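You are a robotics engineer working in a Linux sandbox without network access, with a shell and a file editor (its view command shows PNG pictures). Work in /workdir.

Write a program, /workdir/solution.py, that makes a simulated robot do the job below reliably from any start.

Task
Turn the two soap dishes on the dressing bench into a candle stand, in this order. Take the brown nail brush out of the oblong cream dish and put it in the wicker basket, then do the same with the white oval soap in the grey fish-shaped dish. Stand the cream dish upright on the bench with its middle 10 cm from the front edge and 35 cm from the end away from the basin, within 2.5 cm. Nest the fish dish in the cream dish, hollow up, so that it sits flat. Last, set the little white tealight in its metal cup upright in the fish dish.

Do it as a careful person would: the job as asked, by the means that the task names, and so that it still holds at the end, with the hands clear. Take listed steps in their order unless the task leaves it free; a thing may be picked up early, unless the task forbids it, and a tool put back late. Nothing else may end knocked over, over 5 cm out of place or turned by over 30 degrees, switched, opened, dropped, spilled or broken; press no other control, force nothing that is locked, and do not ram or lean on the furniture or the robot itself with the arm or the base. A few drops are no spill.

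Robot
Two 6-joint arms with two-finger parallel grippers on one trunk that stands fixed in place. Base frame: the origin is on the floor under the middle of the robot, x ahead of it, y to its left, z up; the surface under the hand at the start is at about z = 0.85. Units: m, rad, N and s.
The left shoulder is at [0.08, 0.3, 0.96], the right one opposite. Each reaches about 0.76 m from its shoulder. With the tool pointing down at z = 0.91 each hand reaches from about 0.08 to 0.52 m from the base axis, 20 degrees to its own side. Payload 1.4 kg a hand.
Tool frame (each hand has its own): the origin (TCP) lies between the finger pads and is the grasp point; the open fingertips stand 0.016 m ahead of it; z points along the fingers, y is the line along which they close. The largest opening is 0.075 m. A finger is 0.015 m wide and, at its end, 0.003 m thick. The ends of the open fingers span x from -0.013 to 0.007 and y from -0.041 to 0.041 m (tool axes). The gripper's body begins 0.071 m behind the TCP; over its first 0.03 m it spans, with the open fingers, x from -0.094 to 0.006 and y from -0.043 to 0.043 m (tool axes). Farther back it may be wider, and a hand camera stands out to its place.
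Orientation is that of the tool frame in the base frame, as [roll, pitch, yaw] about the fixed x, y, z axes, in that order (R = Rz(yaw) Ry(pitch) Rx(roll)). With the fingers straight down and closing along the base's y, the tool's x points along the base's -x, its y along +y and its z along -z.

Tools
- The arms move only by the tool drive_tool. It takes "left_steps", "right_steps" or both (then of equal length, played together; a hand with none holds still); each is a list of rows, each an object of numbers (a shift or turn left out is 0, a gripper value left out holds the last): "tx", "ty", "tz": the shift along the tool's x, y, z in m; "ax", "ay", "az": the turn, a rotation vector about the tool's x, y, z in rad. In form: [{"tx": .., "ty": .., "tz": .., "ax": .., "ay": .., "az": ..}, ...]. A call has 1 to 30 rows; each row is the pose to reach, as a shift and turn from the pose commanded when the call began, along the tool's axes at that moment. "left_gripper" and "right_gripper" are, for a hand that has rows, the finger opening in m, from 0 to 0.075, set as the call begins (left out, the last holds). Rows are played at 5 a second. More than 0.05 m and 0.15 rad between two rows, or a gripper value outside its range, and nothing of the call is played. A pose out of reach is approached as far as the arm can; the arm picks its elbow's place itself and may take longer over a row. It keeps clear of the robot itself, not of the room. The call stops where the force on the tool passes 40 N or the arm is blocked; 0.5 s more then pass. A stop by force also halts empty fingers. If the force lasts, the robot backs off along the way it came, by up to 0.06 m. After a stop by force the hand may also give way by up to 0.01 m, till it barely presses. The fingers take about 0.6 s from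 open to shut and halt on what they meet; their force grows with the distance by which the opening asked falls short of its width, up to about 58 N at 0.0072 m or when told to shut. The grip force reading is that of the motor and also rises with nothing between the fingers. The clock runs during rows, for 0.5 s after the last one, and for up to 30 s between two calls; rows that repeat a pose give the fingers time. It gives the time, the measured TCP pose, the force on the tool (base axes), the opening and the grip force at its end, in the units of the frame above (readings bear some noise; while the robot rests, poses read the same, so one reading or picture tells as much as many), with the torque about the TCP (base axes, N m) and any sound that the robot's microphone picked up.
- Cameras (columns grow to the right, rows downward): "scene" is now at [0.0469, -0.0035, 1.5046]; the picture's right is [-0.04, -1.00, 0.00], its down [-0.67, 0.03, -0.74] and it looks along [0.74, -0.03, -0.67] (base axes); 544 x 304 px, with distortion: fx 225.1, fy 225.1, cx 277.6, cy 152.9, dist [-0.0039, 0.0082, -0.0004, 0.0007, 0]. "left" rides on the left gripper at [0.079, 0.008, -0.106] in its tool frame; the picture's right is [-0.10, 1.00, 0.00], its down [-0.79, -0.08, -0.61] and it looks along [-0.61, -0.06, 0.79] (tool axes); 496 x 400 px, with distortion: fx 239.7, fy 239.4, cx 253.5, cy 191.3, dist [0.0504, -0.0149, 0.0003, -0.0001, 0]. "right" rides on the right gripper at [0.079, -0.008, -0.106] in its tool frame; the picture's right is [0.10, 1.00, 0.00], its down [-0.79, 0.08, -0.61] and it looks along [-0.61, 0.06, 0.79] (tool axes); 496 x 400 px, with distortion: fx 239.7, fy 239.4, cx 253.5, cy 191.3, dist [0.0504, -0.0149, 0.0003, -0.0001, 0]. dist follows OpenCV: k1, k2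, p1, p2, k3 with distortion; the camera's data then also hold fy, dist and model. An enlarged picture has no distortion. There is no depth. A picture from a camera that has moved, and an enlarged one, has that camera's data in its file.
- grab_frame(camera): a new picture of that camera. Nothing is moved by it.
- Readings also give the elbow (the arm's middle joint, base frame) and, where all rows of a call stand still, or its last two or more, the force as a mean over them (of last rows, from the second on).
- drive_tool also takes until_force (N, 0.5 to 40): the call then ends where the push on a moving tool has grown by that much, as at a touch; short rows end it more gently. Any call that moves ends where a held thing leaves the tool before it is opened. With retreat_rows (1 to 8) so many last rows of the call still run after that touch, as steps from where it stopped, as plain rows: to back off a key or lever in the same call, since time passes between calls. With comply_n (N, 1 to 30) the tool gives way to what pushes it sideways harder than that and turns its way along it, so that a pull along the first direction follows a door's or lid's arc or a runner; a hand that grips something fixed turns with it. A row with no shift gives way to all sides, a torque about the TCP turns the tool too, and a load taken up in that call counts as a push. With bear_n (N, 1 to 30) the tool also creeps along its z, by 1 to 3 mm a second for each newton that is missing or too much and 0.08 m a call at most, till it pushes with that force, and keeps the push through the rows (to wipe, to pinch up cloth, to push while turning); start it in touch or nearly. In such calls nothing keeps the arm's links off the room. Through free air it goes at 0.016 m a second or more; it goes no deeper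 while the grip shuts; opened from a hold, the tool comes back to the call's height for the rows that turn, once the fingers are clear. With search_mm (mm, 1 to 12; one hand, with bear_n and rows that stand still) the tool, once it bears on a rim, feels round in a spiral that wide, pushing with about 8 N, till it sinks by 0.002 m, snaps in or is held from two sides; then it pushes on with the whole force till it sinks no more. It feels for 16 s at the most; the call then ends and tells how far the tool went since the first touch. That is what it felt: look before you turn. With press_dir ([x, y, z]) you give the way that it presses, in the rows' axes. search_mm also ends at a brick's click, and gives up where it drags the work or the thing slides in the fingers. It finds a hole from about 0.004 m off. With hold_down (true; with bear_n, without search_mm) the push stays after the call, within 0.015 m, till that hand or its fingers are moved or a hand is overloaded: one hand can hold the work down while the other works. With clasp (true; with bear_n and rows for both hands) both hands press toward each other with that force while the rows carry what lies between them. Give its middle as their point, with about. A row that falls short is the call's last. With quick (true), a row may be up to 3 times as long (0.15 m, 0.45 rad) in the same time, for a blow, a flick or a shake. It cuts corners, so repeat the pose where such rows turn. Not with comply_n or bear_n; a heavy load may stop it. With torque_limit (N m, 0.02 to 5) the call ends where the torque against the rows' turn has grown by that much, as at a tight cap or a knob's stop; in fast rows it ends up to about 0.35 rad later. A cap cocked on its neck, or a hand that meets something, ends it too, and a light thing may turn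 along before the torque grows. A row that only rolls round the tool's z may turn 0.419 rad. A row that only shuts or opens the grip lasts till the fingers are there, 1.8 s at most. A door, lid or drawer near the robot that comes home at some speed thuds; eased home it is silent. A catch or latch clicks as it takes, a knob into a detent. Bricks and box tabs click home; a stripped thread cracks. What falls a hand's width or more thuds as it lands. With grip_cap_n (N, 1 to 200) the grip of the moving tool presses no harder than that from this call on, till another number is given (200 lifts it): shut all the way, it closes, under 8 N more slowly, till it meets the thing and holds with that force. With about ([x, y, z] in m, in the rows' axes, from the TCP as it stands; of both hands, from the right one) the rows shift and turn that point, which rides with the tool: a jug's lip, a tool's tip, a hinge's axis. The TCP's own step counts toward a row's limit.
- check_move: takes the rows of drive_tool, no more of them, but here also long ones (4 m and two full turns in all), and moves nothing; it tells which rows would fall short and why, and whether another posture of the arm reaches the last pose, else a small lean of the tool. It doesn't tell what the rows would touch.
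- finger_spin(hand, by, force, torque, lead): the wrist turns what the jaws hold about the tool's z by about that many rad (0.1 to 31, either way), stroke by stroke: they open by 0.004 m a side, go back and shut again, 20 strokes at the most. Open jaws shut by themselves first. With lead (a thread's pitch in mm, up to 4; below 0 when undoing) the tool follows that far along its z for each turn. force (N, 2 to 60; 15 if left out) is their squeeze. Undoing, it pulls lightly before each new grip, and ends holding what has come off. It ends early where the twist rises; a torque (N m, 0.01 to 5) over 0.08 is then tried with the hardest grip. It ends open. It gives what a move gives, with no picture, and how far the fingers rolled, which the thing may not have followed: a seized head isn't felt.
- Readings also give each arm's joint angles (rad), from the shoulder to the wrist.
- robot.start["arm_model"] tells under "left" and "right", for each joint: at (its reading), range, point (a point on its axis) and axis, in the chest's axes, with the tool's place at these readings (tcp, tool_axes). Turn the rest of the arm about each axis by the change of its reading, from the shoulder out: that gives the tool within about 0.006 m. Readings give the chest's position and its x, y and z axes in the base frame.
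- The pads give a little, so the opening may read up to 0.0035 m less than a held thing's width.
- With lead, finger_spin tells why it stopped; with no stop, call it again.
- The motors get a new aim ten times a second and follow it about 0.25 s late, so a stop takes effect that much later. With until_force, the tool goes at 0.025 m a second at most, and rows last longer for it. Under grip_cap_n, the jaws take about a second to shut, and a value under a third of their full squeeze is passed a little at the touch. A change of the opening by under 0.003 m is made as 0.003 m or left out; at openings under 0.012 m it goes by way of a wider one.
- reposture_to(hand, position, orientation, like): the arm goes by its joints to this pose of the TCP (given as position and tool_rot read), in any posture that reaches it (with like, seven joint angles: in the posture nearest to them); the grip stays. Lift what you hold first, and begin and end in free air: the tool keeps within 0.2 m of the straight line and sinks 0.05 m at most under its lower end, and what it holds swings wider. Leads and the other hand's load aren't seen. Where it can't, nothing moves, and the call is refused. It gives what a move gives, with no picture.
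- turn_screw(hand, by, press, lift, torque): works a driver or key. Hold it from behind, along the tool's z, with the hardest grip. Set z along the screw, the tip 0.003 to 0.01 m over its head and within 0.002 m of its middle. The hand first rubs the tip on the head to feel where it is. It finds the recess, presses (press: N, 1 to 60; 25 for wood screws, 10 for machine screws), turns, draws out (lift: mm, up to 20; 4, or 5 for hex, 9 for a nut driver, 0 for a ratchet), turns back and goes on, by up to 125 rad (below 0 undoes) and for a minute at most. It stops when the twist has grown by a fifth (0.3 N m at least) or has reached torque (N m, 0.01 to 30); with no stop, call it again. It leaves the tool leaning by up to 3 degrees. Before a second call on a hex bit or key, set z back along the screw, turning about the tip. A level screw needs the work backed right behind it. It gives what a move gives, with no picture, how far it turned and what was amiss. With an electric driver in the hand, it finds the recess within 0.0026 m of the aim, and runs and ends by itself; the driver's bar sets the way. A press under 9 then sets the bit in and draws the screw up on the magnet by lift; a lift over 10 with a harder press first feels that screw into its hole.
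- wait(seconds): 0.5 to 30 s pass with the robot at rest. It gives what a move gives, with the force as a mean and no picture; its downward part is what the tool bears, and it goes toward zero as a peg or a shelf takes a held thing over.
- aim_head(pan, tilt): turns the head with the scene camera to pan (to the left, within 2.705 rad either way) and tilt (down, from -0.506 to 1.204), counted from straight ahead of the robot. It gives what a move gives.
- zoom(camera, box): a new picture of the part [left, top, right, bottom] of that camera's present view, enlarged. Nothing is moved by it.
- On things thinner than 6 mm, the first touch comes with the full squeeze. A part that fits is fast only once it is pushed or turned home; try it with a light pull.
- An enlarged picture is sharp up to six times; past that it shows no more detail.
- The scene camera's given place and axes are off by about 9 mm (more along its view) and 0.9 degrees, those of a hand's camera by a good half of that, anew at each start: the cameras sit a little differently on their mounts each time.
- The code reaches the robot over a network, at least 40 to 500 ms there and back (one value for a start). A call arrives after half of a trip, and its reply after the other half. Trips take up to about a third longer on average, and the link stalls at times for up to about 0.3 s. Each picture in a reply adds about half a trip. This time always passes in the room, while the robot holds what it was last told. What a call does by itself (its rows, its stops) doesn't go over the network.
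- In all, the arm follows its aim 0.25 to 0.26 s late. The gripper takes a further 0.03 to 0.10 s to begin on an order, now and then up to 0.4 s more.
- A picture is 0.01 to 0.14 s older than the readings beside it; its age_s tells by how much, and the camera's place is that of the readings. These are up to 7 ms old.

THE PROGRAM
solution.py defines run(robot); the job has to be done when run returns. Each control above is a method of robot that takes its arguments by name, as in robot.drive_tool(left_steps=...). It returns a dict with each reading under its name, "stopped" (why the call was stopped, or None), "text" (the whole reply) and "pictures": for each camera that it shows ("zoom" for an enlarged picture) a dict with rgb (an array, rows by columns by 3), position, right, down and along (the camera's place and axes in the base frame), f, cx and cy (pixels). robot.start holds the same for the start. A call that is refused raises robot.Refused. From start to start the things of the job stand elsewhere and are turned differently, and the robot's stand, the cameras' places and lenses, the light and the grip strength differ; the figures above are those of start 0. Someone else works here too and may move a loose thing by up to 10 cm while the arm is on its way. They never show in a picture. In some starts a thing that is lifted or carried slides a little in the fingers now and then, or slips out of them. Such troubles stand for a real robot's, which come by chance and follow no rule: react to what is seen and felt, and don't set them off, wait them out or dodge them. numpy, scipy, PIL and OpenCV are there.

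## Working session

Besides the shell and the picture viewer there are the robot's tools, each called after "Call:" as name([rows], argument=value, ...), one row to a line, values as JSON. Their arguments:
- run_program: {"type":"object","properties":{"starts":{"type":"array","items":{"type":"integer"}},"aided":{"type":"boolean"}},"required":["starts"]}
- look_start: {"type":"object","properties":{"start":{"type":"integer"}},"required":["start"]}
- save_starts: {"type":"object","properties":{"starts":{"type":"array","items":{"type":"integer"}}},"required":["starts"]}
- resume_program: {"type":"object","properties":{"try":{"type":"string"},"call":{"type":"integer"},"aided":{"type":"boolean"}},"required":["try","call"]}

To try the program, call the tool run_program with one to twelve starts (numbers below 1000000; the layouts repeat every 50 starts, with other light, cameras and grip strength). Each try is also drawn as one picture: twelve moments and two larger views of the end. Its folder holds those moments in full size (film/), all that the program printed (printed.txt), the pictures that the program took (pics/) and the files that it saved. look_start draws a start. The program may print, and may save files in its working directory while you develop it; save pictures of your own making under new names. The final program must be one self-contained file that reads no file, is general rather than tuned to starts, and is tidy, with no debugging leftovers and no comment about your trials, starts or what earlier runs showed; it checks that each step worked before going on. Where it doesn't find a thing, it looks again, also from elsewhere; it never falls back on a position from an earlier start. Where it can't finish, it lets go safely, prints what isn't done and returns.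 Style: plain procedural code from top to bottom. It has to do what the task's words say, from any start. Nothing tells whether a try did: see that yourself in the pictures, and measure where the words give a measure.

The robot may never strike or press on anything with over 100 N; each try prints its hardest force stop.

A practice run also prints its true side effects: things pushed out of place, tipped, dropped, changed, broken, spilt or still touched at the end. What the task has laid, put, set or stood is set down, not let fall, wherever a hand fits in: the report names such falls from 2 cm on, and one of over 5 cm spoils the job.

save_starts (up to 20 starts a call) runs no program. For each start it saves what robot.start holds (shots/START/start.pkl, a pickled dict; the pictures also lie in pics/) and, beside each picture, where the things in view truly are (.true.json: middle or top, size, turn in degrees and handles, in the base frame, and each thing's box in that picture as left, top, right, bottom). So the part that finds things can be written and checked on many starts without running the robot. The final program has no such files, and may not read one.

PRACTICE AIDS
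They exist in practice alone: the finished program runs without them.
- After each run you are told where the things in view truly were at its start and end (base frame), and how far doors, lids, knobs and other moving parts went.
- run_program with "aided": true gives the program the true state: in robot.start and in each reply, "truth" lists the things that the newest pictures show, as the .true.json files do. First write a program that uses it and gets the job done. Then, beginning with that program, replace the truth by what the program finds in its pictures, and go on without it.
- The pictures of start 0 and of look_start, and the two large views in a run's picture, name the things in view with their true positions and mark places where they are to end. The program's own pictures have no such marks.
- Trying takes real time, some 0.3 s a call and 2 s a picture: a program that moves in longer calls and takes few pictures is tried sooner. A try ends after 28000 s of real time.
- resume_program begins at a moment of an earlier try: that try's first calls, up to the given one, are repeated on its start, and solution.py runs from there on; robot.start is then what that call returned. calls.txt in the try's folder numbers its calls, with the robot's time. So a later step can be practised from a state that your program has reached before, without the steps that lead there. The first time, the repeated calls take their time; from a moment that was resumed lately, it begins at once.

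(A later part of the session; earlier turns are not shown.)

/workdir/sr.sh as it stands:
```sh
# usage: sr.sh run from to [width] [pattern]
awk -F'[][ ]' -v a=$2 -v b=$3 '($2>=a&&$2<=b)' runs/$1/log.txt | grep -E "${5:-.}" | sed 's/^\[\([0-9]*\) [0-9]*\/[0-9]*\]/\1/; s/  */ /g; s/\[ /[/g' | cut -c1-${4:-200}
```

```bash
cd /workdir; sed -n 290,540p p4.py; cat dev.py
```

```text
def aim_at(robot, arm, world, kind, goal):
    """Bring the open hand over a thing, looking at it on the way and from there. Gives the grasp, or None."""
    for _ in range(3):
        grasp, cost = choose_grasp(arm, world, kind, goal)
        lookout = viewpoint(arm, world, apply(world[kind], body_points(kind)), world[kind] @ grasp)
        if cost > TOO_COSTLY or not travel(robot, arm, world, lookout):
            return None
        if look(robot, arm, world)[kind] < 0.4:
            arm['spread'] = arm['spread'] + 0.5 * FIRST_DOUBT
            return None
        grasp, cost = choose_grasp(arm, world, kind, goal)
        before = world[kind]
        set_fingers(robot, arm, GRIPS[kind][0])
        if cost > TOO_COSTLY or not travel(robot, arm, world, drawn_out(before @ grasp, 0.03)):
            return None
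        if look(robot, arm, world)[kind] > 0.3 and apart(before, world[kind]) < 0.008:
            return grasp
    return None


def grip(robot, arm, world, kind, grasp):
    if grasp is None or not come_down(robot, arm, world[kind] @ grasp):
        return False
    set_fingers(robot, arm, 0, GRIPS[kind][2])
    arm['held'] = kind, inv(grasp)
    del world[kind]
    return is_holding(arm)


def release(robot, arm, world):
    """Open the fingers a little. The thing is taken to lie right under them till a picture tells more."""
    kind, in_hand = arm['held']
    world[kind] = where(arm) @ in_hand
    stand_on_support(world[kind][:3, 3] + [0, 0, 1], world, kind)
    set_fingers(robot, arm, min(arm['opening'] + 0.014, FULL_OPENING))
    arm['held'] = None


def take_post(robot, helper, arm, world):
    """Bring the idle hand's camera to where it sees the cream dish from the side."""
    aside = world['cream'][:3, 1] * np.sign(world['cream'][1, 1]) * helper['side']
    x, y, _ = where(arm)[:3, 3] + 0.2 * aside
    return travel(robot, helper, world, tool_pose((x, y, BENCH_Z + 0.145), np.arctan2(-aside[1], -aside[0]), 0.72))


def nest_miss(arm, in_hand, aim):
    """The shift and turn, in the aim's axes, that the held dish lacks; and what is left of them
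    once the arm's upright joint has made up for the lengthwise part."""
    def held_at(joints):
        return inv(aim) @ true_pose(arm, joints) @ in_hand
    miss, swing = step_between(held_at(joints_now(arm)), np.eye(4)), slopes_of(held_at, joints_now(arm))[:, 0]
    return miss, miss - swing * miss[0] / swing[0]


def steer_into_nest(robot, arm, helper, head, world, seat):
    """Bring the fish dish to just above the very middle of the cream dish's rim; nowhere else does it rest flat.
    The head's camera shows best how far it is off sideways, the idle hand's how far lengthwise and in height."""
    if not take_post(robot, helper, arm, world):
        return False
    look(robot, helper, dict(world))
    if not come_down(robot, arm, lifted(world['cream'] @ seat @ inv(arm['held'][1]), 0.006)):
        return False
    look(robot, arm, world)
    aim, in_hand = world['cream'] @ seat @ frame((0.0004, 0, 0.0027)), arm['held'][1]
    watchers = (('scene', head['pose'], [0.001, 0.002, 0.001, 0.01, 0.01, 0.02]),
                (helper['name'], helper['view']['pose'], [0.002, 0.0002, 0.002, 0.01, 0.01, 0.01]))
    for attempt in range(8):
        sightings = 0
        for camera, camera_pose, slack in watchers:
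            fish, seen = watch_nest(robot, camera, camera_pose, world, where(arm) @ in_hand, slack)
            if seen:
                in_hand, sightings = inv(where(arm)) @ fish, sightings + 1
        if not sightings:
            return False
        tolerance = np.array([0.00025, 0.0022, 0.0018, 0.025, 0.025, 0.04]) * (1 + 0.1 * attempt)
        if (np.abs(nest_miss(arm, in_hand, aim)[0]) < tolerance).all():
            break
        for _ in range(4):
            if (np.abs(nest_miss(arm, in_hand, aim)[1]) < tolerance).all():
                break
            if not dab(robot, arm, aim @ inv(in_hand)):
                return False
        lengthwise = nest_miss(arm, in_hand, aim)[0][0]
        if not sidle(robot, arm, (where(arm) @ in_hand)[:3, 3], aim[:3, 0], np.clip(lengthwise, -0.003, 0.003)):
            return False
    return is_holding(arm)


def put_down(robot, arm, helper, head, world, goal):
    """Carry the held thing over its goal, make sure from there that the goal is still in place, and set it down.
    Gives whether that was done."""
    if not is_holding(arm):
        return False
    support = goal[0]
    look(robot, arm, world)
    for _ in range(3):
        seat, cost = choose_place(arm, world, goal)
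        before, pose = world[support], world[support] @ seat @ inv(arm['held'][1])
        if cost > TOO_COSTLY or not travel(robot, arm, world, lifted(pose, 0.11 if support == 'basket' else 0.035)):
            return False
        if look(robot, arm, world)[support] < 0.3 and support in ('basket', 'fish') and not shows_to_head(robot, head, world, support):
            return False
        if apart(before, world[support]) < 0.01:
            break
    else:
        return False
    pose = world[support] @ seat @ inv(arm['held'][1])
    if support == 'cream':
        arrived = steer_into_nest(robot, arm, helper, head, world, seat)
    else:
        arrived = (support != 'basket' or travel(robot, arm, world, lifted(pose, 0.025))) \
            and come_down(robot, arm, lifted(pose, 0.004 if support == 'fish' else 0.002))
    if arrived:
        release(robot, arm, world)
    if support == 'cream':
        park(robot, helper, world)
    return arrived


def spare_goals(world, kind):
    """The roomiest spot along the bench's front on either side of the stand's place."""
    found = []
    for distances in (np.arange(0.19, 0.08, -0.02), np.arange(0.51, 0.72, 0.02)):
        spots = np.array([frame((0.1, -distance, 0)) for distance in distances])
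        clouds = apply(world['bench'] @ spots, body_points(kind))
        cost = dread(gaps(world, clouds, [kind]), 0.025).sum(0) + np.abs(distances - 0.35)
        found.append((cost.min(), ('bench', spots[cost.argmin()])))
    return [goal for _, goal in sorted(found, key=lambda hit: hit[0])]


def move(robot, arm, helper, head, world, kind, goal):
    """Take a thing to a goal, or else to a spare spot, and bring the empty hand back. Gives whether it got to the goal."""
    grasp = aim_at(robot, arm, world, kind, goal)
    arrived = grip(robot, arm, world, kind, grasp) and rise(robot, arm, 0.02) and put_down(robot, arm, helper, head, world, goal)
    for spare in spare_goals(world, kind):
        put_down(robot, arm, helper, head, world, spare)
    if is_holding(arm):
        height = apply(where(arm), moving_points(arm))[:, 2].min() - BENCH_Z
        glide(robot, arm, lifted(where(arm), -height), until_force=8)
    if arm['held']:
        release(robot, arm, world)
    glide(robot, arm, drawn_out(where(arm), 0.016))
    rise(robot, arm, 0.03)
    park(robot, arm, world)
    return arrived


def seek(robot, arms, world, kind, last_pose):
    """Look for a thing with the hands' cameras: where it last was, in the basket and along the bench."""
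    spots = [world['basket']] + [world['bench'] @ frame((0.2, -distance, 0)) for distance in (0.15, 0.4, 0.65)]
    for spot in spots if last_pose is None else [last_pose] + spots:
        x, y = spot[:2, 3]
        arm = arms[int(y < -0.05)]
        near = tool_pose((np.clip(x - 0.05, 0.4, 0.62), y, BENCH_Z + 0.1), np.arctan2(y - SHOULDER[1] * arm['side'], x), 0.7)
        if travel(robot, arm, world, viewpoint(arm, world, oval(0.08, 0.08, BENCH_Z) + [x, y, 0], near)):
            look(robot, arm, world)
        park(robot, arm, world)
        if find_in_basket(arm['view'], world, kind) or find_again(arm['view'], world, kind, spot[:2, 3] + [[-0.17], [0.17]]):
            return

# ---------------------------------------------------------------- the job

# Each step's thing and its goal: what it is to stand on, and where in that one's frame.
GOALS = dict(brush=('basket', frame((0, 0, FLOORS['basket'][0]))), soap=('basket', frame((0, 0, FLOORS['basket'][0]))),
             cream=('bench', frame((0.10, -0.35, 0))), fish=('cream', frame((0, 0, NESTED_HEIGHT))),
             tealight=('fish', frame((0, 0, FLOORS['fish'][0]))))
STEPS = dict(brush='put the nail brush in the basket', soap='put the soap in the basket',
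             cream='stand the cream dish at its place', fish='nest the fish dish flat in the cream dish',
             tealight='set the tealight in the fish dish')


def tip_of(world):
    """How far from flat the nested fish dish is. To the head's camera a level one seems to lean away a little."""
    away, aside = world['fish'][:2, 2]
    return max(abs(away - 0.01), 0.75 * abs(aside))


def steps_left(world, most_lean):
    def is_done(kind, support, offset):
        if support == 'basket':
            return lies_in(world, kind, 'basket')
        return kind in world and support in world and apart(world[kind], world[support] @ offset) < 0.018 \
            and (kind != 'fish' or tip_of(world) < most_lean * (1.25 if lies_in(world, 'tealight', 'fish') else 1))
    return [kind for kind, goal in GOALS.items() if not is_done(kind, *goal)]


def best_move(arms, world, kind, goals, failures):
    """The cheapest way of taking a thing to one of the goals: its cost, arm, thing and goal.
    An arm that has failed with the thing is less welcome."""
    return min(((choose_grasp(arm, world, kind, goal)[1] + 0.3 * failures[kind, arm['name']], arm, kind, goal)
                for goal in goals for arm in arms), key=lambda plan: plan[0])


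def next_move(arms, world, kind, goal, failures):
    """The move that brings a thing to its goal. Whatever lies on it or in its way goes to a spare spot first,
    and so does the thing itself where no arm can take it all the way."""
    for other in reversed(LAYERS):
        if lies_in(world, other, kind):
            return best_move(arms, world, other, spare_goals(world, other), failures)
    plan = best_move(arms, world, kind, [goal], failures)
    for other in ('tealight', 'fish', 'cream') if plan[0] > 3 else ():
        if other in world and other != goal[0] and apart(world[other], world[kind]) > 0.03 \
                and not any(lies_in(world, content, other) for content in LAYERS):
            cleared = {name: pose for name, pose in world.items() if name != other}
            if best_move(arms, cleared, kind, [goal], failures)[0] < plan[0] - 2:
                return best_move(arms, world, other, spare_goals(world, other), failures)
    return plan if plan[0] < TOO_COSTLY else best_move(arms, world, kind, spare_goals(world, kind), failures)


def work(robot, arms, head, world):
    """Do the first step that the pictures show undone, till none is left or one keeps failing.
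    Where the fish dish has slid toward one end of the cream dish, it is next aimed a little toward the other."""
    tries, failures, last_poses, goals = collections.Counter(), collections.Counter(), {}, dict(GOALS)
    while True:
        todo = steps_left(world, FLAT if tries['fish'] < 9 else 3 * FLAT)
        if not todo or tries[todo[0]] >= 12:
            return
        tries[todo[0]] += 1
        if todo[0] not in world:
            seek(robot, arms, world, todo[0], last_poses.get(todo[0]))
            if todo[0] not in world:
                return
        cost, arm, kind, goal = next_move(arms, world, todo[0], goals[todo[0]], failures)
        if cost > TOO_COSTLY:
            return
        arrived = move(robot, arm, arms[arm is arms[0]], head, world, kind, goal)
        failures[kind, arm['name']] += -1 if arrived else 1
        last_poses.update(world)
        view = survey(robot, head, world)
        if kind not in in_sight(world) and not find_in_basket(view, world, kind) and not find_again(view, world, kind, WHOLE_BENCH):
            seek(robot, arms, world, kind, last_poses[kind])
        if arrived and goal[0] == 'cream' and lies_in(world, 'fish', 'cream'):
            slide = np.clip((inv(world['cream']) @ world['fish'])[0, 3], -0.004, 0.004)
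            goals['fish'] = 'cream', frame((-0.06 * slide, 0, 0)) @ goals['fish'][1]


def run(robot):
    arms = [new_arm(name, robot.start) for name in ('left', 'right')]
    for arm in arms:
        up = [raised(arm, where(arm), height) for height in np.arange(0.02, 0.13, 0.02)]
        follow(robot, arm, up + list(np.linspace(up[-1], PARKED, 20)))
        if not calibrate_mount(robot, arm):
            follow(robot, arm, np.linspace(PARKED, PARKED + [0.15, 0, 0, 0, 0, 0.5], 10))
            calibrate_mount(robot, arm)
    head, world = first_survey(robot)
    if 'bench' in world and 'basket' in world:
        work(robot, arms, head, world)
    for kind in steps_left(world, FLAT):
        print('Not done:', STEPS[kind])


# ================= development harness =================
import pickle as _pk, time as _tm, json as _js, traceback as _tb
_LOG=open('log.txt','w');_S=dict(n=0,clock=0,truth=None,views=0)
np.set_printoptions(linewidth=250,suppress=True,precision=1)
_T0=_tm.time()
def _say(*a): print('[%d %.0f/%.0f]'%(_S['n'],_S['clock'],_tm.time()-_T0),*a,file=_LOG,flush=True)
_NAMES=dict(cream='soap dish',fish='fish soap dish',brush='worn nail brush',soap='guest soap',tealight='tealight',basket='guest basket')
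def _truth():
    return {k:t for k,n in _NAMES.items() for t in (_S['truth'] or []) if t['name']==n and 'centre' in t}
def _tr(k):
    t=_truth().get(k);return '' if t is None else '%s true %s yaw %s tilt %s foot %s'%(k,t['centre'],t.get('yaw'),t.get('tilt'),t['foot_top_z'][0])
def _pz(T): return '(%.1f %.1f %.1f y%.0f l%.1f)'%(*(T[:3,3]*1000),np.degrees(yaw_of(T)),np.degrees(lean_of(T)))
class _R:
    def __init__(s,r): s.r=r;s.start=r.start;s.Refused=r.Refused
    def __getattr__(s,name):
        def call(**kw):
            try: rep=getattr(s.r,name)(**kw)
            except s.Refused as e: _say('!! refused',name,str(e)[:200]);raise
            _S['n']+=1;_S['clock']=rep.get('clock',_S['clock']);_S['rep']=rep
            if rep.get('truth') is not None and rep.get('pictures'): _S['truth']=rep['truth']
            extra=[l for l in rep['text'].split('\n') if ':' not in l or 'reach' in l or 'ound' in l or 'heard' in l] if name=='drive_tool' else []
            if rep.get('stopped') or extra: _say('!!',name,rep.get('stopped'),extra)
            return rep
        return call
def _wrap(name,after):
    f=globals()[name]
    def g(*a,**k):
        r=f(*a,**k);after(r,*a,**k);return r
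    globals()[name]=g
def _keep(tag,view,world,**k):
    _S['views']+=1;_pk.dump(dict(k,rgb=view['rgb'],f=view['f'],centre=view['centre'],pose=view['pose'],world=dict(world),truth=_S['truth'],n=_S['n']),open('v%03d_%s.pkl'%(_S['n'],tag),'wb'))
def _tall(): return ' | '.join('%s %s y%s t%s'%(k[:3],t['centre'],t.get('yaw'),t.get('tilt')) for k,t in _truth().items())
def _survey(r,robot,head,world,*a):
    _say('survey',' '.join(k[:3]+_pz(T).replace(' l0.0','') for k,T in world.items()));_keep('head',r,world);_S['head']=head;_state(world)
    if _truth(): _say('   ',_tall())
_ARMS=[]
_wrap('new_arm',lambda r,*a:_ARMS.append(r))
def _state(world): _pk.dump(dict(arms=[{k:(v if k!='view' else dict(v,rgb=None,maps=None)) for k,v in a.items()} for a in _ARMS],world=world,head=_S.get('head')),open('s%03d.pkl'%_S['n'],'wb'))
_look0=look
def look(robot,arm,world,*a,**k):
    T0=where(arm);w0=dict(world);h0=arm['held'];r=_look0(robot,arm,world,*a,**k)
    _say('look',arm['name'],'tcp',_pz(where(arm)),'corr',step_between(T0,where(arm))*np.repeat([1000,57.3],3),' '.join('%s %.2f/%.0f'%(k[:3],m,1000*np.linalg.norm(world[k][:3,3]-w0[k][:3,3])) for k,m in r.items() if m>0.05 and k in world and k in w0))
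    if arm['held']: _say('    held %.2f'%_S.get('loc',0),step_between(h0[1],arm['held'][1])*np.repeat([1000,57.3],3),_pz(where(arm)@arm['held'][1]),_tr(arm['held'][0]))
    _keep(arm['name'],dict(arm['view'],pose=where(arm)@arm['mount']),world,held=arm['held'],held0=h0,tool=where(arm),before=w0,tool0=T0,mount=arm['mount'],joints=joints_now(arm));_state(world);return r
def _loc(r,view,*a): _S['loc']=r[1];_S['locview']=view
_wrap('locate',_loc);_wrap('survey',_survey)
def _nest_truth():
    T={(t['name'],'top' in t):t for t in _S['truth'] or []};f,c,ff=T.get(('spa dish',True)),T.get(('soap dish',False)),T.get(('fish soap dish',False))
    return '' if not(f and c and ff) else 'true %s t%s y%s'%((np.array(f['top'])-c['centre'])*1000+[0,0,8],ff['tilt'],(ff['yaw']-c['yaw']+90)%180-90)
def _rel(world,F):
    d=F[:3,3]-world['cream'][:3,3];r=Rotation.from_matrix(F[:3,:3]).as_euler('xyz',degrees=True);r[2]=(r[2]-np.degrees(yaw_of(world['cream']))+90)%180-90
    return '%s %s'%(d*1000,r)
def _watch(r,robot,cam,campose,world,fish,slack):
    _say('  watch %s %.2f %.2f'%(cam[0],_S['loc'],_S['crm']),r[1],'was',_rel(world,fish),'now',_rel(world,r[0]),_nest_truth());_keep('nest',_S['locview'],world,fish=r[0],fish0=fish,slack=slack)
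_wrap('watch_nest',_watch)
_wrap('find_again',lambda r,view,world,kind,region:_S.get('head') and _say('  find',kind,r,'%.2f'%_S['srch'],_pz(world[kind]) if r else ''))
def _srch(r,*a,**k): _S['srch']=r[0]
_wrap('search',_srch)
_wrap('calibrate_mount',lambda r,robot,arm:r or _say('mount failed'))
_wrap('choose_place',lambda r,arm,*a,**k:_say('  place','%.2f'%r[1],_pz(r[0])) if r[1]>3 else 0)
_wrap('come_down',lambda r,robot,arm,pose,*a,**k:_say('down',arm['name'],r,_pz(pose),'miss',step_between(pose,where(arm))*np.repeat([1000,57.3],3),'lag',step_between(arm['read'],forward(arm['side'],arm['aim']))[:3]*1000,'F',_S['rep'][arm['name']+'_ft_force']))
_wrap('set_fingers',lambda r,robot,arm,opening,*a,**k:opening==0 and _say('shut',arm['opening'],_S['rep'][arm['name']+'_gripper_force']))
_wrap('grip',lambda r,robot,arm,world,kind,*a,**k:_say('PICK',kind,r,arm['opening']))
_wrap('next_move',lambda r,*a:_say('MOVE',r[2],r[1]['name'],r[3][0],r[3][1][:2,3].tolist(),'%.2f'%r[0]))
_wrap('find_in_basket',lambda r,v,w,kind:_say('  inbasket',kind,r))
_wrap('shows_to_head',lambda r,*a:_say('  HEADCHECK',r,_S['fit']))
_wrap('seek',lambda r,robot,arms,w,kind,*a:_say('SEEK',kind,kind in w))
_wrap('release',lambda r,robot,arm,w:_say('RELEASE',arm['opening']))
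_wrap('fit',lambda r,v,th,*a,**k:_S.update(fit=r[1],**(dict(crm=r[1][0][0]) if th[0][0]=='cream' else {})))
_wrap('find_askew',lambda r,view,world,kind,*a:_say('  ASKEW',kind,r,'%.2f'%_S['loc'],_pz(world[kind]) if r else ''))
_wrap('put_down',lambda r,robot,arm,h,head,w,goal:arm['held'] and (goal[0]!='bench' or is_holding(arm) or goal[1][1,3]==-0.35) and _say('PUT FAILED',arm['opening']))
_wrap('dab',lambda r,robot,arm,pose:_say('   dab',step_between(pose@arm['held'][1],where(arm)@arm['held'][1])*np.repeat([1000,57.3],3)))
_wrap('sidle',lambda r,robot,arm,p,d,dist:_say('   sidle %.1f'%(dist*1000)))
_DR=[]
_drive0=drive
def drive(robot,arm,commands,**k):
    q0=joints_now(arm);c0=arm['aim'];r=_drive0(robot,arm,commands,**k)
    _DR.append(dict(n=_S['n'],name=arm['name'],q0=q0,c0=c0,cmd=np.array(commands),q=joints_now(arm),qr=_S['rep'][arm['name']+'_joint angles'],ok=r,held=arm['held'] and arm['held'][0],F=_S['rep'][arm['name']+'_ft_force'],k=k));return r
_run0=run
def run(robot):
    t=_tm.time()
    try: _run0(_R(robot))
    except Exception: _say(_tb.format_exc());print('CRASH')
    _pk.dump(_DR,open('drives.pkl','wb'));_say('end','%.0fs real'%(_tm.time()-t),'cpu %.0f'%_tm.process_time(),'MB',__import__('resource').getrusage(0).ru_maxrss//1000)
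def _load(run,n):
    s=_pk.load(open('/workdir/runs/%s/s%03d.pkl'%(run,n),'rb'));_ARMS.extend(s['arms']);_S['head']=s['head'];_S['n']=n
    for a in s['arms']:
        if 'aim' not in a: a['aim']=backward(a['side'],a['command'])[0]
    return s['arms'],s['head'],s['world']
```

```bash
cd /workdir; sh sr.sh 037_start438 9 100 260; ls runs/037_start438 | head -40; ls runs/037_start438/pics | head -30; head -60 runs/037_start438/calls.txt | cut -c1-120
```

```text
9 survey bas(607.8 -10.7 850.0 y90) cre(398.3 -126.8 850.0 y0) fis(400.0 145.7 850.0 y-1) bru(396.3 -126.7 861.5 y-0) soa(397.8 146.3 854.0 y-180) tea(415.2 -215.3 850.0 y-0)
9 cre [0.41, -0.13, 0.862] y180.0 t0 | fis [0.399, 0.15, 0.865] y180.0 t0 | bru [0.41, -0.13, 0.876] y180.0 t0 | soa [0.41, 0.15, 0.871] y-180.0 t0 | tea [0.43, -0.221, 0.858] y-79.0 t0
9 MOVE brush right basket [0.0, 0.0] 0.93
11 look right tcp (387.6 -149.5 963.9 y179 l155.7) corr [-3.9 -4.8 0.3 -2. -0.7 2.1] bas 0.69/1 cre 0.82/0 bru 0.71/0 tea 0.91/0
15 look right tcp (409.5 -129.9 924.2 y180 l174.7) corr [1.1 1.5 0.6 0.2 0. -0. ] bas 0.74/0 cre 0.84/0 bru 0.66/0 tea 0.89/0
17 down right True (408.4 -132.4 889.3 y180 l175.0) miss [-0.7 -0.2 -1.7 -0.1 0.5 0.2] lag [-0.3 -0.8 -3.4] F [-3.5, -0.5, -0.5]
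18 shut 0.0354 27.6
18 PICK brush True 0.0354
20 look right tcp (405.2 -133.4 899.9 y180 l176.5) corr [0. -0.2 -0.2 -0.1 0.2 -0.2] bas 0.26/0 cre 0.86/0 tea 0.87/0
20 held 0.75 [-0.4 -0.1 -1.7 -0.4 1.8 -0.1] (404.2 -133.7 873.9 y-0 l3.4) brush true [0.408, -0.132, 0.888] yaw -180.0 tilt 1 foot 0.874
21 !! drive_tool stopped in row 6 (right hand): the held thing left the tool; the commanded pose is now the measured one []
21 PUT FAILED 0.0
22 RELEASE 0.0139
30 survey bas(629.9 -7.7 850.0 y90) cre(408.5 -133.0 850.0 y0) fis(409.1 147.9 850.0 y-1) soa(408.8 147.9 854.0 y180) tea(427.4 -222.6 850.0 y-0) ben(299.0 360.0 850.0 y-0) bru(417.3 -147.9 861.5 y12)
30 cre [0.41, -0.131, 0.862] y-180.0 t0 | fis [0.399, 0.15, 0.865] y180.0 t0 | bru [0.417, -0.147, 0.882] y-168.0 t25 | soa [0.41, 0.15, 0.871] y-180.0 t0 | tea [0.43, -0.221, 0.858] y-79.0 t0
30 MOVE brush right basket [0.0, 0.0] 1.38
32 look right tcp (389.0 -122.9 971.6 y-177 l147.4) corr [0.5 -3.2 -0.6 -0.5 -0.7 -0.2] bas 0.72/1 cre 0.71/1 fis 0.90/0 soa 0.53/1 tea 0.89/1 bru 0.48/1
36 look right tcp (400.1 -150.2 920.2 y-170 l146.4) corr [0.3 0.6 -0.4 0.1 0. -0.1] bas 0.66/2 cre 0.63/0 fis 0.20/0 tea 0.89/0 bru 0.49/2
38 down right True (398.5 -151.8 887.1 y-168 l146.7) miss [-0.8 -0.2 -0.4 -0.2 -0. -0. ] lag [-0.4 0.2 -3.8] F [0.1, 0.2, 1.0]
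39 shut 0.0476 27.4
39 PICK brush False 0.0476
40 RELEASE 0.0615
48 survey bas(629.9 -7.7 850.0 y90) cre(407.8 -128.2 850.0 y1) fis(409.2 147.9 850.0 y-1) soa(408.8 147.9 854.0 y180) tea(427.4 -222.6 850.0 y-0) ben(299.0 360.0 850.0 y-0) bru(418.1 -144.8 861.5 y12)
48 cre [0.41, -0.126, 0.862] y-179.0 t0 | fis [0.399, 0.15, 0.865] y180.0 t0 | bru [0.417, -0.144, 0.882] y-167.0 t28 | soa [0.41, 0.15, 0.871] y-180.0 t0 | tea [0.43, -0.221, 0.858] y-79.0 t0
48 MOVE brush right basket [0.0, 0.0] 1.52
50 look right tcp (396.2 -149.2 956.8 y-162 l151.9) corr [0.1 0.6 -0.3 -0.1 0.1 -0.1] bas 0.77/1 cre 0.69/1 fis 0.61/1 soa 0.47/0 tea 0.87/1 bru 0.56/2
54 look right tcp (402.8 -147.5 921.0 y-167 l144.4) corr [0.5 0.6 -0.3 -0.1 -0.2 0.2] bas 0.66/1 cre 0.57/0 fis 0.30/0 tea 0.91/0 bru 0.52/0
56 down right True (401.7 -148.0 886.9 y-167 l145.0) miss [-1. -0.4 -0.4 -0.2 0.1 -0. ] lag [-0.8 0.5 -3.4] F [0.0, -0.1, 2.4]
57 shut 0.0479 27.7
57 PICK brush False 0.0479
58 RELEASE 0.0619
66 survey bas(629.9 -7.7 850.0 y90) cre(407.7 -123.8 850.0 y3) fis(409.3 147.9 850.0 y-0) soa(408.8 147.9 854.0 y180) tea(427.3 -222.6 850.0 y-0) ben(299.0 360.0 850.0 y-0) bru(418.7 -140.4 861.5 y14)
66 cre [0.41, -0.122, 0.862] y-177.0 t0 | fis [0.399, 0.15, 0.865] y180.0 t0 | bru [0.417, -0.14, 0.882] y-166.0 t28 | soa [0.41, 0.15, 0.871] y-180.0 t0 | tea [0.43, -0.221, 0.858] y-79.0 t0
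66 MOVE brush left basket [0.0, 0.0] 1.51
70 look left tcp (388.6 -114.9 956.1 y-146 l153.0) corr [7.2 16.8 -12. 2.8 2.7 2.2] bas 0.65/1 cre 0.71/0 fis 0.41/4 soa 0.23/0 tea 0.97/1 bru 0.54/1
74 find brush False 0.16 
74 look left tcp (396.7 -145.0 912.8 y-168 l125.1) corr [0.3 -1.3 3.8 -0.5 -0.6 -0.3] bas 0.63/1 cre 0.47/1 tea 0.90/2 bru 0.21/0
76 look left tcp (381.8 -142.9 969.8 y-147 l149.6) corr [-4.3 -0.7 -0.7 0.1 0.4 -0.1] bas 0.66/1 cre 0.77/2 fis 0.27/0 tea 0.91/1 bru 0.56/0
80 find brush False 0.22 
80 look left tcp (392.3 -143.7 911.3 y-168 l126.0) corr [-0.1 0.3 1.4 -0.2 -0.2 0.3] bas 0.64/0 cre 0.48/2 tea 0.91/1 bru 0.16/0
82 look left tcp (384.3 -133.3 966.6 y-148 l151.5) corr [-2.3 0. -0.1 0. 0.3 -0.2] bas 0.51/0 cre 0.77/2 fis 0.33/0 tea 0.95/1 bru 0.55/0
86 find brush False 0.42 
86 look left tcp (399.0 -143.5 913.9 y-167 l125.0) corr [0.5 0.3 0.5 -0.1 -0.2 0.1] bas 0.63/1 cre 0.46/1 tea 0.92/1 bru 0.22/0
86 PICK brush False 0.0619
96 survey bas(629.8 -7.7 850.0 y90) cre(407.7 -123.8 850.0 y3) fis(409.2 147.8 850.0 y-1) soa(408.8 147.9 854.0 y180) tea(427.3 -222.6 850.0 y-0) ben(299.0 360.0 850.0 y-0) bru(418.7 -140.4 861.5 y14)
96 cre [0.41, -0.122, 0.862] y-177.0 t0 | fis [0.399, 0.15, 0.865] y180.0 t0 | bru [0.417, -0.14, 0.882] y-166.0 t28 | soa [0.41, 0.15, 0.871] y-180.0 t0 | tea [0.43, -0.221, 0.858] y-79.0 t0
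96 MOVE brush left basket [0.0, 0.0] 1.81
100 look left tcp (385.7 -129.4 967.4 y-145 l152.2) corr [-1.3 1.4 0.7 0.3 0.3 0.1] bas 0.77/1 cre 0.74/0 fis 0.35/0 tea 0.95/0 bru 0.51/1
calls.txt
drives.pkl
film
film.png
log.txt
pics
printed.txt
s009.pkl
s011.pkl
s015.pkl
s020.pkl
s030.pkl
s032.pkl
s036.pkl
s048.pkl
s050.pkl
s054.pkl
s066.pkl
s070.pkl
s074.pkl
s076.pkl
s080.pkl
s082.pkl
s086.pkl
s096.pkl
s100.pkl
s104.pkl
s106.pkl
s110.pkl
s112.pkl
s116.pkl
s126.pkl
s128.pkl
s132.pkl
s144.pkl
s148.pkl
s152.pkl
s156.pkl
s161.pkl
s163.pkl
000_left.json
000_left.png
000_right.json
000_right.png
000_scene.json
000_scene.png
002_left.json
002_left.png
006_right.json
006_right.png
008_zoom.json
008_zoom.png
009_zoom.json
009_zoom.png
010_zoom.json
010_zoom.png
011_zoom.json
011_zoom.png
014_right.json
014_right.png
019_right.json
019_right.png
026_right.json
026_right.png
036_zoom.json
036_zoom.png
037_zoom.json
037_zoom.png
038_zoom.json
038_zoom.png
1 4.8 s drive_tool
2 5.2 s grab_frame
3 10.3 s drive_tool
4 10.7 s grab_frame
5 12.5 s aim_head
6 12.8 s zoom
7 13.4 s zoom
8 14.0 s zoom
9 14.6 s zoom
10 29.1 s drive_tool
11 29.5 s grab_frame
12 33.8 s drive_tool
13 36.1 s drive_tool
14 37.8 s drive_tool
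15 38.2 s grab_frame
16 41.9 s drive_tool
17 43.8 s drive_tool
18 46.3 s drive_tool
19 48.2 s drive_tool
20 48.6 s grab_frame
21 53.8 s drive_tool
22 55.5 s drive_tool
23 57.6 s drive_tool
24 59.7 s drive_tool
25 64.8 s drive_tool
26 66.7 s drive_tool
27 67.1 s zoom
28 67.7 s zoom
29 68.2 s zoom
30 68.8 s zoom
31 78.3 s drive_tool
32 78.7 s grab_frame
33 83.1 s drive_tool
34 85.4 s drive_tool
35 87.2 s drive_tool
36 87.6 s grab_frame
37 90.9 s drive_tool
38 92.8 s drive_tool
39 94.9 s drive_tool
40 96.6 s drive_tool
41 98.7 s drive_tool
42 100.8 s drive_tool
43 105.9 s drive_tool
44 107.6 s drive_tool
45 108.0 s zoom
46 108.5 s zoom
47 109.1 s zoom
48 109.7 s zoom
49 119.4 s drive_tool
50 119.8 s grab_frame
51 124.2 s drive_tool
52 126.1 s drive_tool
53 128.0 s drive_tool
54 128.4 s grab_frame
55 131.8 s drive_tool
56 133.8 s drive_tool
57 136.1 s drive_tool
58 137.8 s drive_tool
59 139.8 s drive_tool
60 141.9 s drive_tool
```

```bash
cd /workdir; cat lib.py | head -40; ls runs/037_start438/pics | sed -n 30,70p | grep png | tr '\n' ' '; cat mont.py
```

```text
import sys,pickle,json,time,glob
exec(open('/workdir/final.py').read())
import types;P=types.SimpleNamespace(**globals())
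from dbg import truthposes,draw
from vis import mont
np.set_printoptions(linewidth=220,suppress=True,precision=3)
def LV(run,n):
    d=pickle.load(open(glob.glob(f'/workdir/runs/{run}*/v{n:03d}_*.pkl')[0],'rb'));T=d['pose']
    v=make_view(dict(rgb=d['rgb'],f=d['f'],cx=d['centre'][0],cy=d['centre'][1],right=T[:3,0],down=T[:3,1],along=T[:3,2],position=T[:3,3]))
    return v,d
def crop(v,p,h,s):
    u=project(v,[p])[0];im=cv2.getRectSubPix(v['rgb'],(2*h,2*h),(float(u[0]),float(u[1])))
    return cv2.resize(im,None,fx=s,fy=s,interpolation=cv2.INTER_CUBIC)
038_zoom.png 039_zoom.png 042_right.png 047_right.png 059_zoom.png 060_zoom.png 061_zoom.png 062_zoom.png 065_right.png 070_right.png 081_zoom.png 082_zoom.png 084_zoom.png 085_zoom.png 090_left.png 095_left.png 098_left.png 102_left.png 105_left.png 110_left.png 118_zoom.png import sys
from PIL import Image
out,cols,scale=sys.argv[1],int(sys.argv[2]),float(sys.argv[3])
ims=[Image.open(f).convert('RGB') for f in sys.argv[4:]]
w=max(m.width for m in ims);h=max(m.height for m in ims)
W=Image.new('RGB',(w*cols,h*((len(ims)+cols-1)//cols)))
for i,m in enumerate(ims): W.paste(m,((i%cols)*w,(i//cols)*h))
W.resize((int(W.width*scale),int(W.height*scale)),Image.LANCZOS).save(out)
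```

```bash
cd /workdir; P=runs/037_start438/pics; python3 mont.py o.png 3 1 $P/026_right.png $P/039_zoom.png $P/042_right.png $P/047_right.png $P/090_left.png $P/095_left.png
```

```text
(no output)
```

View /workdir/o.png

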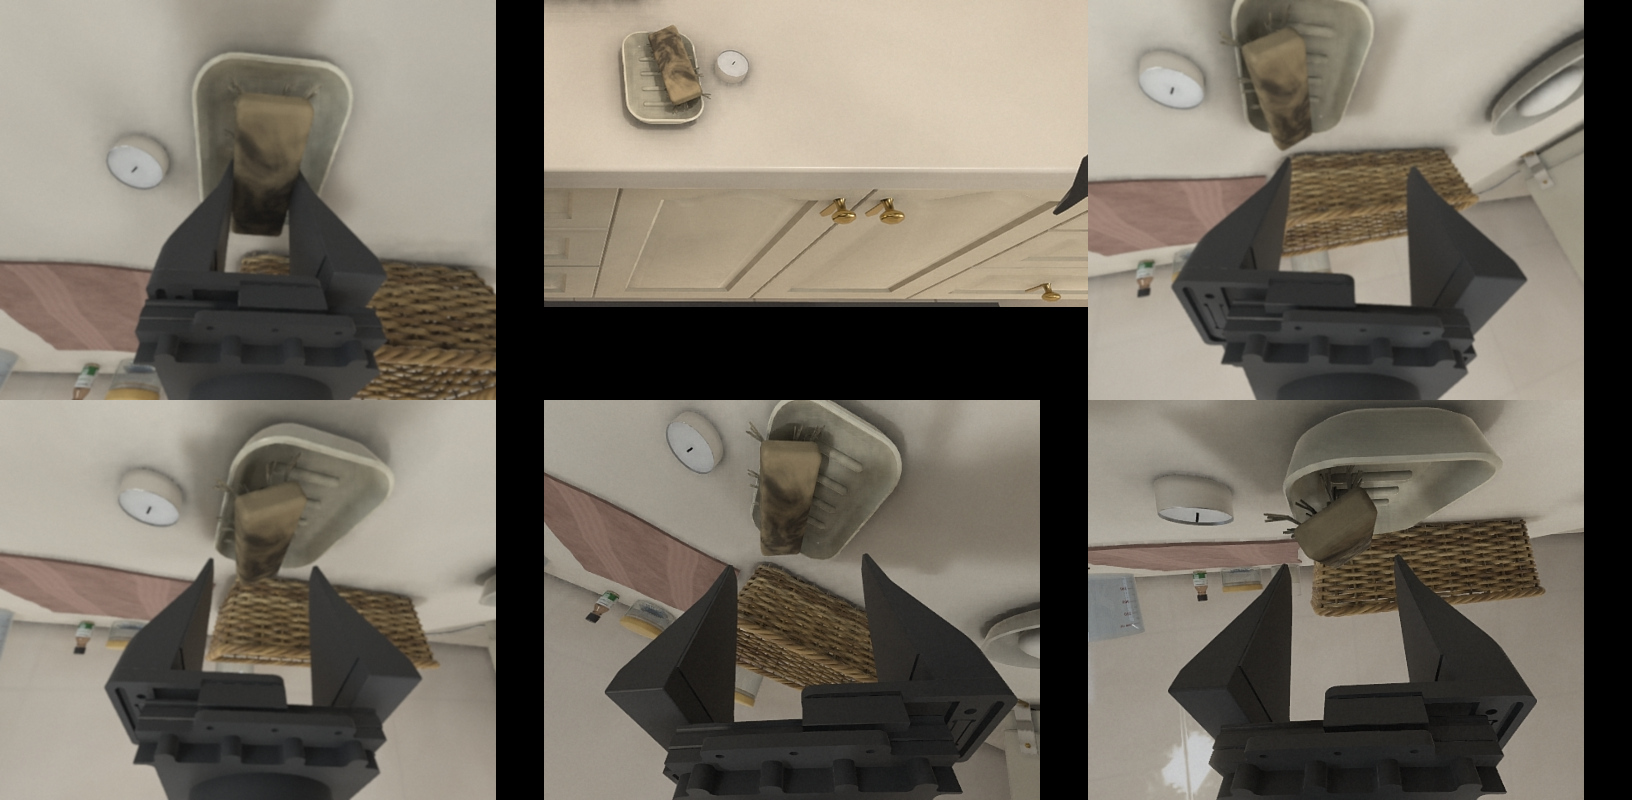

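```bash
cd /workdir; cat runs/037_start438/printed.txt | head; for r in runs/*; do if grep -q "left the tool" $r/log.txt 2>/dev/null; then echo "== $r"; grep -n -B3 "left the tool" $r/log.txt | grep -E "held 0|left the tool" | cut -c1-220; grep -A14 "left the tool" $r/log.txt | grep -E "\]     (cre|bas|fis)" | head -1 | cut -c1-330; fi; done
```

```text
Not done: put the nail brush in the basket
Not done: put the soap in the basket
Not done: stand the cream dish at its place
Not done: nest the fish dish flat in the cream dish
Not done: set the tealight in the fish dish
== runs/009_start3
16:[52 124s] !! drive_tool stopped in row 8 (left hand): the held thing left the tool; the commanded pose is now the measured one []
24:[73 173s] !! drive_tool stopped in row 4 (right hand): the held thing left the tool; the commanded pose is now the measured one []
[61 145s]     cre [0.46, -0.079, 0.862] y180.0 t0 | fis [0.449, 0.2, 0.865] y180.0 t0 | bru [0.664, 0.192, 0.871] y175.0 t0 | soa [0.668, 0.062, 0.875] y-165.0 t21 | tea [0.635, -0.068, 0.858] y-48.0 t0
== runs/010_start14
57:[156 284/551] !! drive_tool stopped in row 8 (right hand): the held thing left the tool; the commanded pose is now the measured one []
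[165 295/577]     cre [0.398, 0.065, 0.862] y179.0 t0 | fis [0.391, 0.066, 0.877] y178.0 t6 | bru [0.598, 0.151, 0.871] y-180.0 t0 | soa [0.578, 0.05, 0.875] y-173.0 t0 | tea [0.434, -0.135, 0.858] y-54.0 t0
== runs/017_start7
53-[134 261/570]     held 0.80 [ 0.3 -0.7 -0.8  1.3  1.   0.7] (462.7 245.8 864.4 y-1 l1.7) fish true [0.45, 0.251, 0.878] yaw -179.0 tilt 1 foot 0.862
54:[135 265/578] !! drive_tool stopped in row 5 (left hand): the held thing left the tool; the commanded pose is now the measured one []
[145 279/607]     cre [0.446, 0.11, 0.862] y178.0 t0 | fis [0.457, 0.231, 0.865] y169.0 t0 | bru [0.724, 0.167, 0.871] y84.0 t0 | soa [0.739, 0.051, 0.875] y-87.0 t21 | tea [0.424, -0.148, 0.858] y-129.0 t0
== runs/021_start101
55-[116 264/512]     held 0.83 [ 0.5 -0.5 -0.1  1.8 -0.3 -0.7] (503.7 247.5 858.2 y-0 l2.1) fish true [0.495, 0.251, 0.873] yaw 180.0 tilt 2 foot 0.855
56:[117 269/520] !! drive_tool stopped in row 6 (left hand): the held thing left the tool; the commanded pose is now the measured one []
[127 285/566]     cre [0.502, 0.112, 0.862] y179.0 t0 | fis [0.493, 0.31, 0.865] y178.0 t0 | bru [0.688, 0.178, 0.871] y177.0 t0 | soa [0.736, 0.088, 0.875] y106.0 t0 | tea [0.573, -0.164, 0.858] y-85.0 t0
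== runs/022_start155
25-[53 119/205]     held 0.33 [0. 0. 0. 0. 0. 0.] (400.2 191.7 861.2 y179 l1.2) soap true [0.408, 0.201, 0.881] yaw 180.0 tilt 1 foot 0.864
26:[54 125/215] !! drive_tool stopped in row 18 (left hand): the held thing left the tool; the commanded pose is now the measured one ['heard: thud']
39-[76 173/294]     held 0.66 [-0.3 -0.9 -0.4  0.6 -0.2  0.1] (394.3 -92.6 854.4 y-1 l2.9) cream true [0.403, -0.084, 0.866] yaw 180.0 tilt 4 foot 0.85
40:[77 178/304] !! drive_tool stopped in row 11 (right hand): the held thing left the tool; the commanded pose is now the measured one []
[65 145/242]     cre [0.41, -0.079, 0.862] y180.0 t0 | fis [0.399, 0.2, 0.865] y180.0 t0 | bru [0.606, 0.124, 0.871] y173.0 t0 | soa [0.683, -0.032, 0.875] y-86.0 t0 | tea [0.493, -0.292, 0.858] y15.0 t0
== runs/027_start330
41-[89 180/412]     held 0.60 [ 2.1  0.9 -1.4 -0.5  0.7  0.2] (490.2 -6.9 855.7 y179 l3.0) cream true [0.502, -0.021, 0.867] yaw 179.0 tilt 3 foot 0.851
42:[90 184/421] !! drive_tool stopped in row 5 (left hand): the held thing left the tool; the commanded pose is now the measured one []
[99 196/448]     cre [0.504, -0.007, 0.862] y176.0 t0 | fis [0.499, 0.25, 0.865] y180.0 t0 | bru [0.698, 0.146, 0.871] y175.0 t0 | soa [0.735, 0.066, 0.875] y110.0 t0 | tea [0.484, -0.172, 0.858] y168.0 t0
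== runs/027_start344
10-[23 49/89]     held 0.65 [-3.5  0.4 -1.2 -0.2 -1.8 -0.1] (406.6 -80.8 875.7 y-1 l2.0) brush true [0.408, -0.077, 0.89] yaw 180.0 tilt 1 foot 0.876
11:[24 53/98] !! drive_tool stopped in row 6 (left hand): the held thing left the tool; the commanded pose is now the measured one []
55-[112 224/524]     held 0.63 [ 1.7 -1.3 -1.9  0.6 -0.3 -0.5] (400.4 -88.9 860.9 y-1 l2.1) cream true [0.406, -0.083, 0.872] yaw 180.0 tilt 2 foot 0.858
56:[113 228/534] !! drive_tool stopped in row 5 (right hand): the held thing left the tool; the commanded pose is now the measured one []
[35 73/145]     cre [0.41, -0.079, 0.862] y180.0 t0 | fis [0.399, 0.2, 0.865] y180.0 t0 | bru [0.39, -0.08, 0.88] y-176.0 t12 | soa [0.41, 0.2, 0.871] y-180.0 t0 | tea [0.453, -0.288, 0.858] y112.0 t0
== runs/028_start323
40-[88 189/287]     held 0.68 [ 0.1 -1.2 -0.5  1.   0.   0.1] (403.4 -148.2 855.0 y-1 l2.6) cream true [0.404, -0.134, 0.867] yaw 180.0 tilt 3 foot 0.851
41:[89 194/295] !! drive_tool stopped in row 10 (right hand): the held thing left the tool; the commanded pose is now the measured one []
[98 208/322]     cre [0.382, -0.109, 0.862] y-168.0 t0 | fis [0.399, 0.15, 0.865] y179.0 t0 | bru [0.586, -0.056, 0.871] y176.0 t0 | soa [0.575, 0.066, 0.875] y-172.0 t0 | tea [0.538, -0.18, 0.858] y-8.0 t0
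== runs/029_start323
110-[197 451/1085]     held 0.80 [ 0.8 -0.4 -2.   1.7  0.4 -0.2] (396.4 237.7 858.3 y4 l3.0) fish true [0.383, 0.251, 0.873] yaw -175.0 tilt 2 foot 0.855
111:[198 456/1094] !! drive_tool stopped in row 4 (left hand): the held thing left the tool; the commanded pose is now the measured one []
[208 473/1141]     cre [0.4, 0.011, 0.862] y178.0 t0 | fis [0.384, 0.265, 0.865] y175.0 t0 | bru [0.585, -0.05, 0.871] y180.0 t0 | soa [0.577, 0.067, 0.875] y179.0 t0 | tea [0.538, -0.18, 0.858] y-8.0 t0
== runs/029_start330
58-[120 249/567]     held 0.77 [-0.3 -0.1 -2.3  1.6 -0.3 -0.2] (525.4 312.6 861.6 y-1 l2.2) fish true [0.527, 0.3, 0.876] yaw 179.0 tilt 2 foot 0.859
59:[121 252/575] !! drive_tool stopped in row 4 (left hand): the held thing left the tool; the commanded pose is now the measured one []
[131 269/615]     cre [0.498, 0.108, 0.862] y-179.0 t0 | fis [0.531, 0.31, 0.865] y174.0 t0 | bru [0.695, 0.14, 0.871] y-178.0 t0 | soa [0.755, 0.201, 0.875] y92.0 t0 | tea [0.484, -0.172, 0.858] y168.0 t0
== runs/031_start323
93:[158 334/699] !! drive_tool stopped in row 4 (left hand): the held thing left the tool; the commanded pose is now the measured one []
[173 362/744]     cre [0.4, 0.007, 0.862] y177.0 t0 | fis [0.394, 0.009, 0.877] y179.0 t6 | bru [0.584, -0.044, 0.871] y174.0 t0 | soa [0.576, 0.065, 0.875] y180.0 t0 | tea [0.538, -0.18, 0.858] y-8.0 t0
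== runs/031_start330
41-[94 185/371]     held 0.60 [ 1.1  0.5  5.   0.1 -1.7 -0. ] (494.2 -12.8 851.2 y-180 l0.9) cream true [0.505, -0.027, 0.862] yaw -180.0 tilt 1 foot 0.85
42:[95 190/380] !! drive_tool stopped in row 7 (left hand): the held thing left the tool; the commanded pose is now the measured one []
[104 202/413]     cre [0.51, 0.032, 0.862] y179.0 t0 | fis [0.499, 0.25, 0.865] y180.0 t0 | bru [0.696, 0.143, 0.871] y172.0 t0 | soa [0.744, 0.065, 0.875] y95.0 t21 | tea [0.484, -0.172, 0.858] y168.0 t0
== runs/033_start330
10-[20 44/79]     held 0.67 [-0.4  0.6 -3.4 -0.6 -0.8 -1. ] (497.2 -11.2 870.6 y1 l1.3) brush true [0.507, -0.026, 0.884] yaw -180.0 tilt 1 foot 0.869
11:[21 48/85] !! drive_tool stopped in row 6 (left hand): the held thing left the tool; the commanded pose is now the measured one []
20:[46 97/157] !! drive_tool stopped in row 1 (left hand): the held thing left the tool; the commanded pose is now the measured one []
110-[213 404/664]     held 0.75 [-1.4  0.6 -2.4 -1.8 -0.8  1.1] (480.6 115.3 875.0 y1 l0.7) fish true [0.481, 0.103, 0.89] yaw -179.0 tilt 1 foot 0.873
111:[214 408/672] !! drive_tool stopped in row 5 (right hand): the held thing left the tool; the commanded pose is now the measured one []
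[32 65/113]     cre [0.51, -0.029, 0.862] y180.0 t0 | fis [0.499, 0.25, 0.865] y180.0 t0 | bru [0.514, -0.015, 0.881] y174.0 t23 | soa [0.51, 0.25, 0.871] y-180.0 t0 | tea [0.484, -0.172, 0.858] y168.0 t0
== runs/035_start330
65-[269 525/411]     held 0.84 [ 1.2  0.  -1.6  1.   0.2  0.4] (475.4 123.3 874.8 y0 l5.8) fish true [0.478, 0.11, 0.89] yaw -179.0 tilt 6 foot 0.867
66:[270 529/418] !! drive_tool stopped in row 5 (left hand): the held thing left the tool; the commanded pose is now the measured one []
[281 544/443]     cre [0.496, 0.108, 0.862] y-179.0 t0 | fis [0.485, 0.114, 0.88] y-179.0 t5 | bru [0.702, 0.153, 0.871] y172.0 t0 | soa [0.733, 0.078, 0.875] y112.0 t0 | tea [0.484, -0.172, 0.858] y168.0 t0
== runs/036_start405
25-[53 124/206]     held 0.44 [0. 0. 0. 0. 0. 0.] (399.8 190.3 863.3 y179 l0.7) soap true [0.409, 0.2, 0.881] yaw -180.0 tilt 1 foot 0.864
26:[54 129/213] !! drive_tool stopped in row 10 (left hand): the held thing left the tool; the commanded pose is now the measured one ['heard: thud']
68-[139 319/509]     held 0.72 [-1.1 -0.5 -4.6  1.8  0.3  0.9] (400.2 192.4 862.8 y2 l1.2) fish true [0.398, 0.2, 0.876] yaw -177.0 tilt 1 foot 0.86
69:[140 324/516] !! drive_tool stopped in row 8 (left hand): the held thing left the tool; the commanded pose is now the measured one []
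[64 147/240]     cre [0.41, -0.08, 0.862] y180.0 t0 | fis [0.399, 0.199, 0.865] y-177.0 t0 | bru [0.613, 0.121, 0.871] y-180.0 t0 | soa [0.423, 0.196, 0.871] y-169.0 t159 | tea [0.493, -0.292, 0.858] y15.0 t0
== runs/037_start426
25-[59 124/223]     held 0.59 [0. 0. 0. 0. 0. 0.] (403.8 240.4 861.9 y-0 l2.0) soap true [0.406, 0.25, 0.879] yaw 180.0 tilt 2 foot 0.861
26:[60 128/230] !! drive_tool stopped in row 6 (left hand): the held thing left the tool; the commanded pose is now the measured one []
103-[199 402/696]     held 0.76 [-0.4 -0.8 -0.4  0.   0.   0. ] (439.5 -143.7 860.3 y0 l1.2) tealight true [0.44, -0.131, 0.868] yaw -45.0 tilt 1 foot 0.859
104:[200 406/702] !! drive_tool stopped in row 6 (right hand): the held thing left the tool; the commanded pose is now the measured one []
[70 143/251]     cre [0.41, -0.03, 0.862] y180.0 t0 | fis [0.399, 0.25, 0.865] y-180.0 t0 | bru [0.599, 0.177, 0.871] y-180.0 t0 | soa [0.403, 0.255, 0.871] y180.0 t21 | tea [0.444, -0.13, 0.858] y-45.0 t0
== runs/037_start438
10-[20 48/101]     held 0.75 [-0.4 -0.1 -1.7 -0.4  1.8 -0.1] (404.2 -133.7 873.9 y-0 l3.4) brush true [0.408, -0.132, 0.888] yaw -180.0 tilt 1 foot 0.874
11:[21 54/111] !! drive_tool stopped in row 6 (right hand): the held thing left the tool; the commanded pose is now the measured one []
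[30 67/134]     cre [0.41, -0.131, 0.862] y-180.0 t0 | fis [0.399, 0.15, 0.865] y180.0 t0 | bru [0.417, -0.147, 0.882] y-168.0 t25 | soa [0.41, 0.15, 0.871] y-180.0 t0 | tea [0.43, -0.221, 0.858] y-79.0 t0
```

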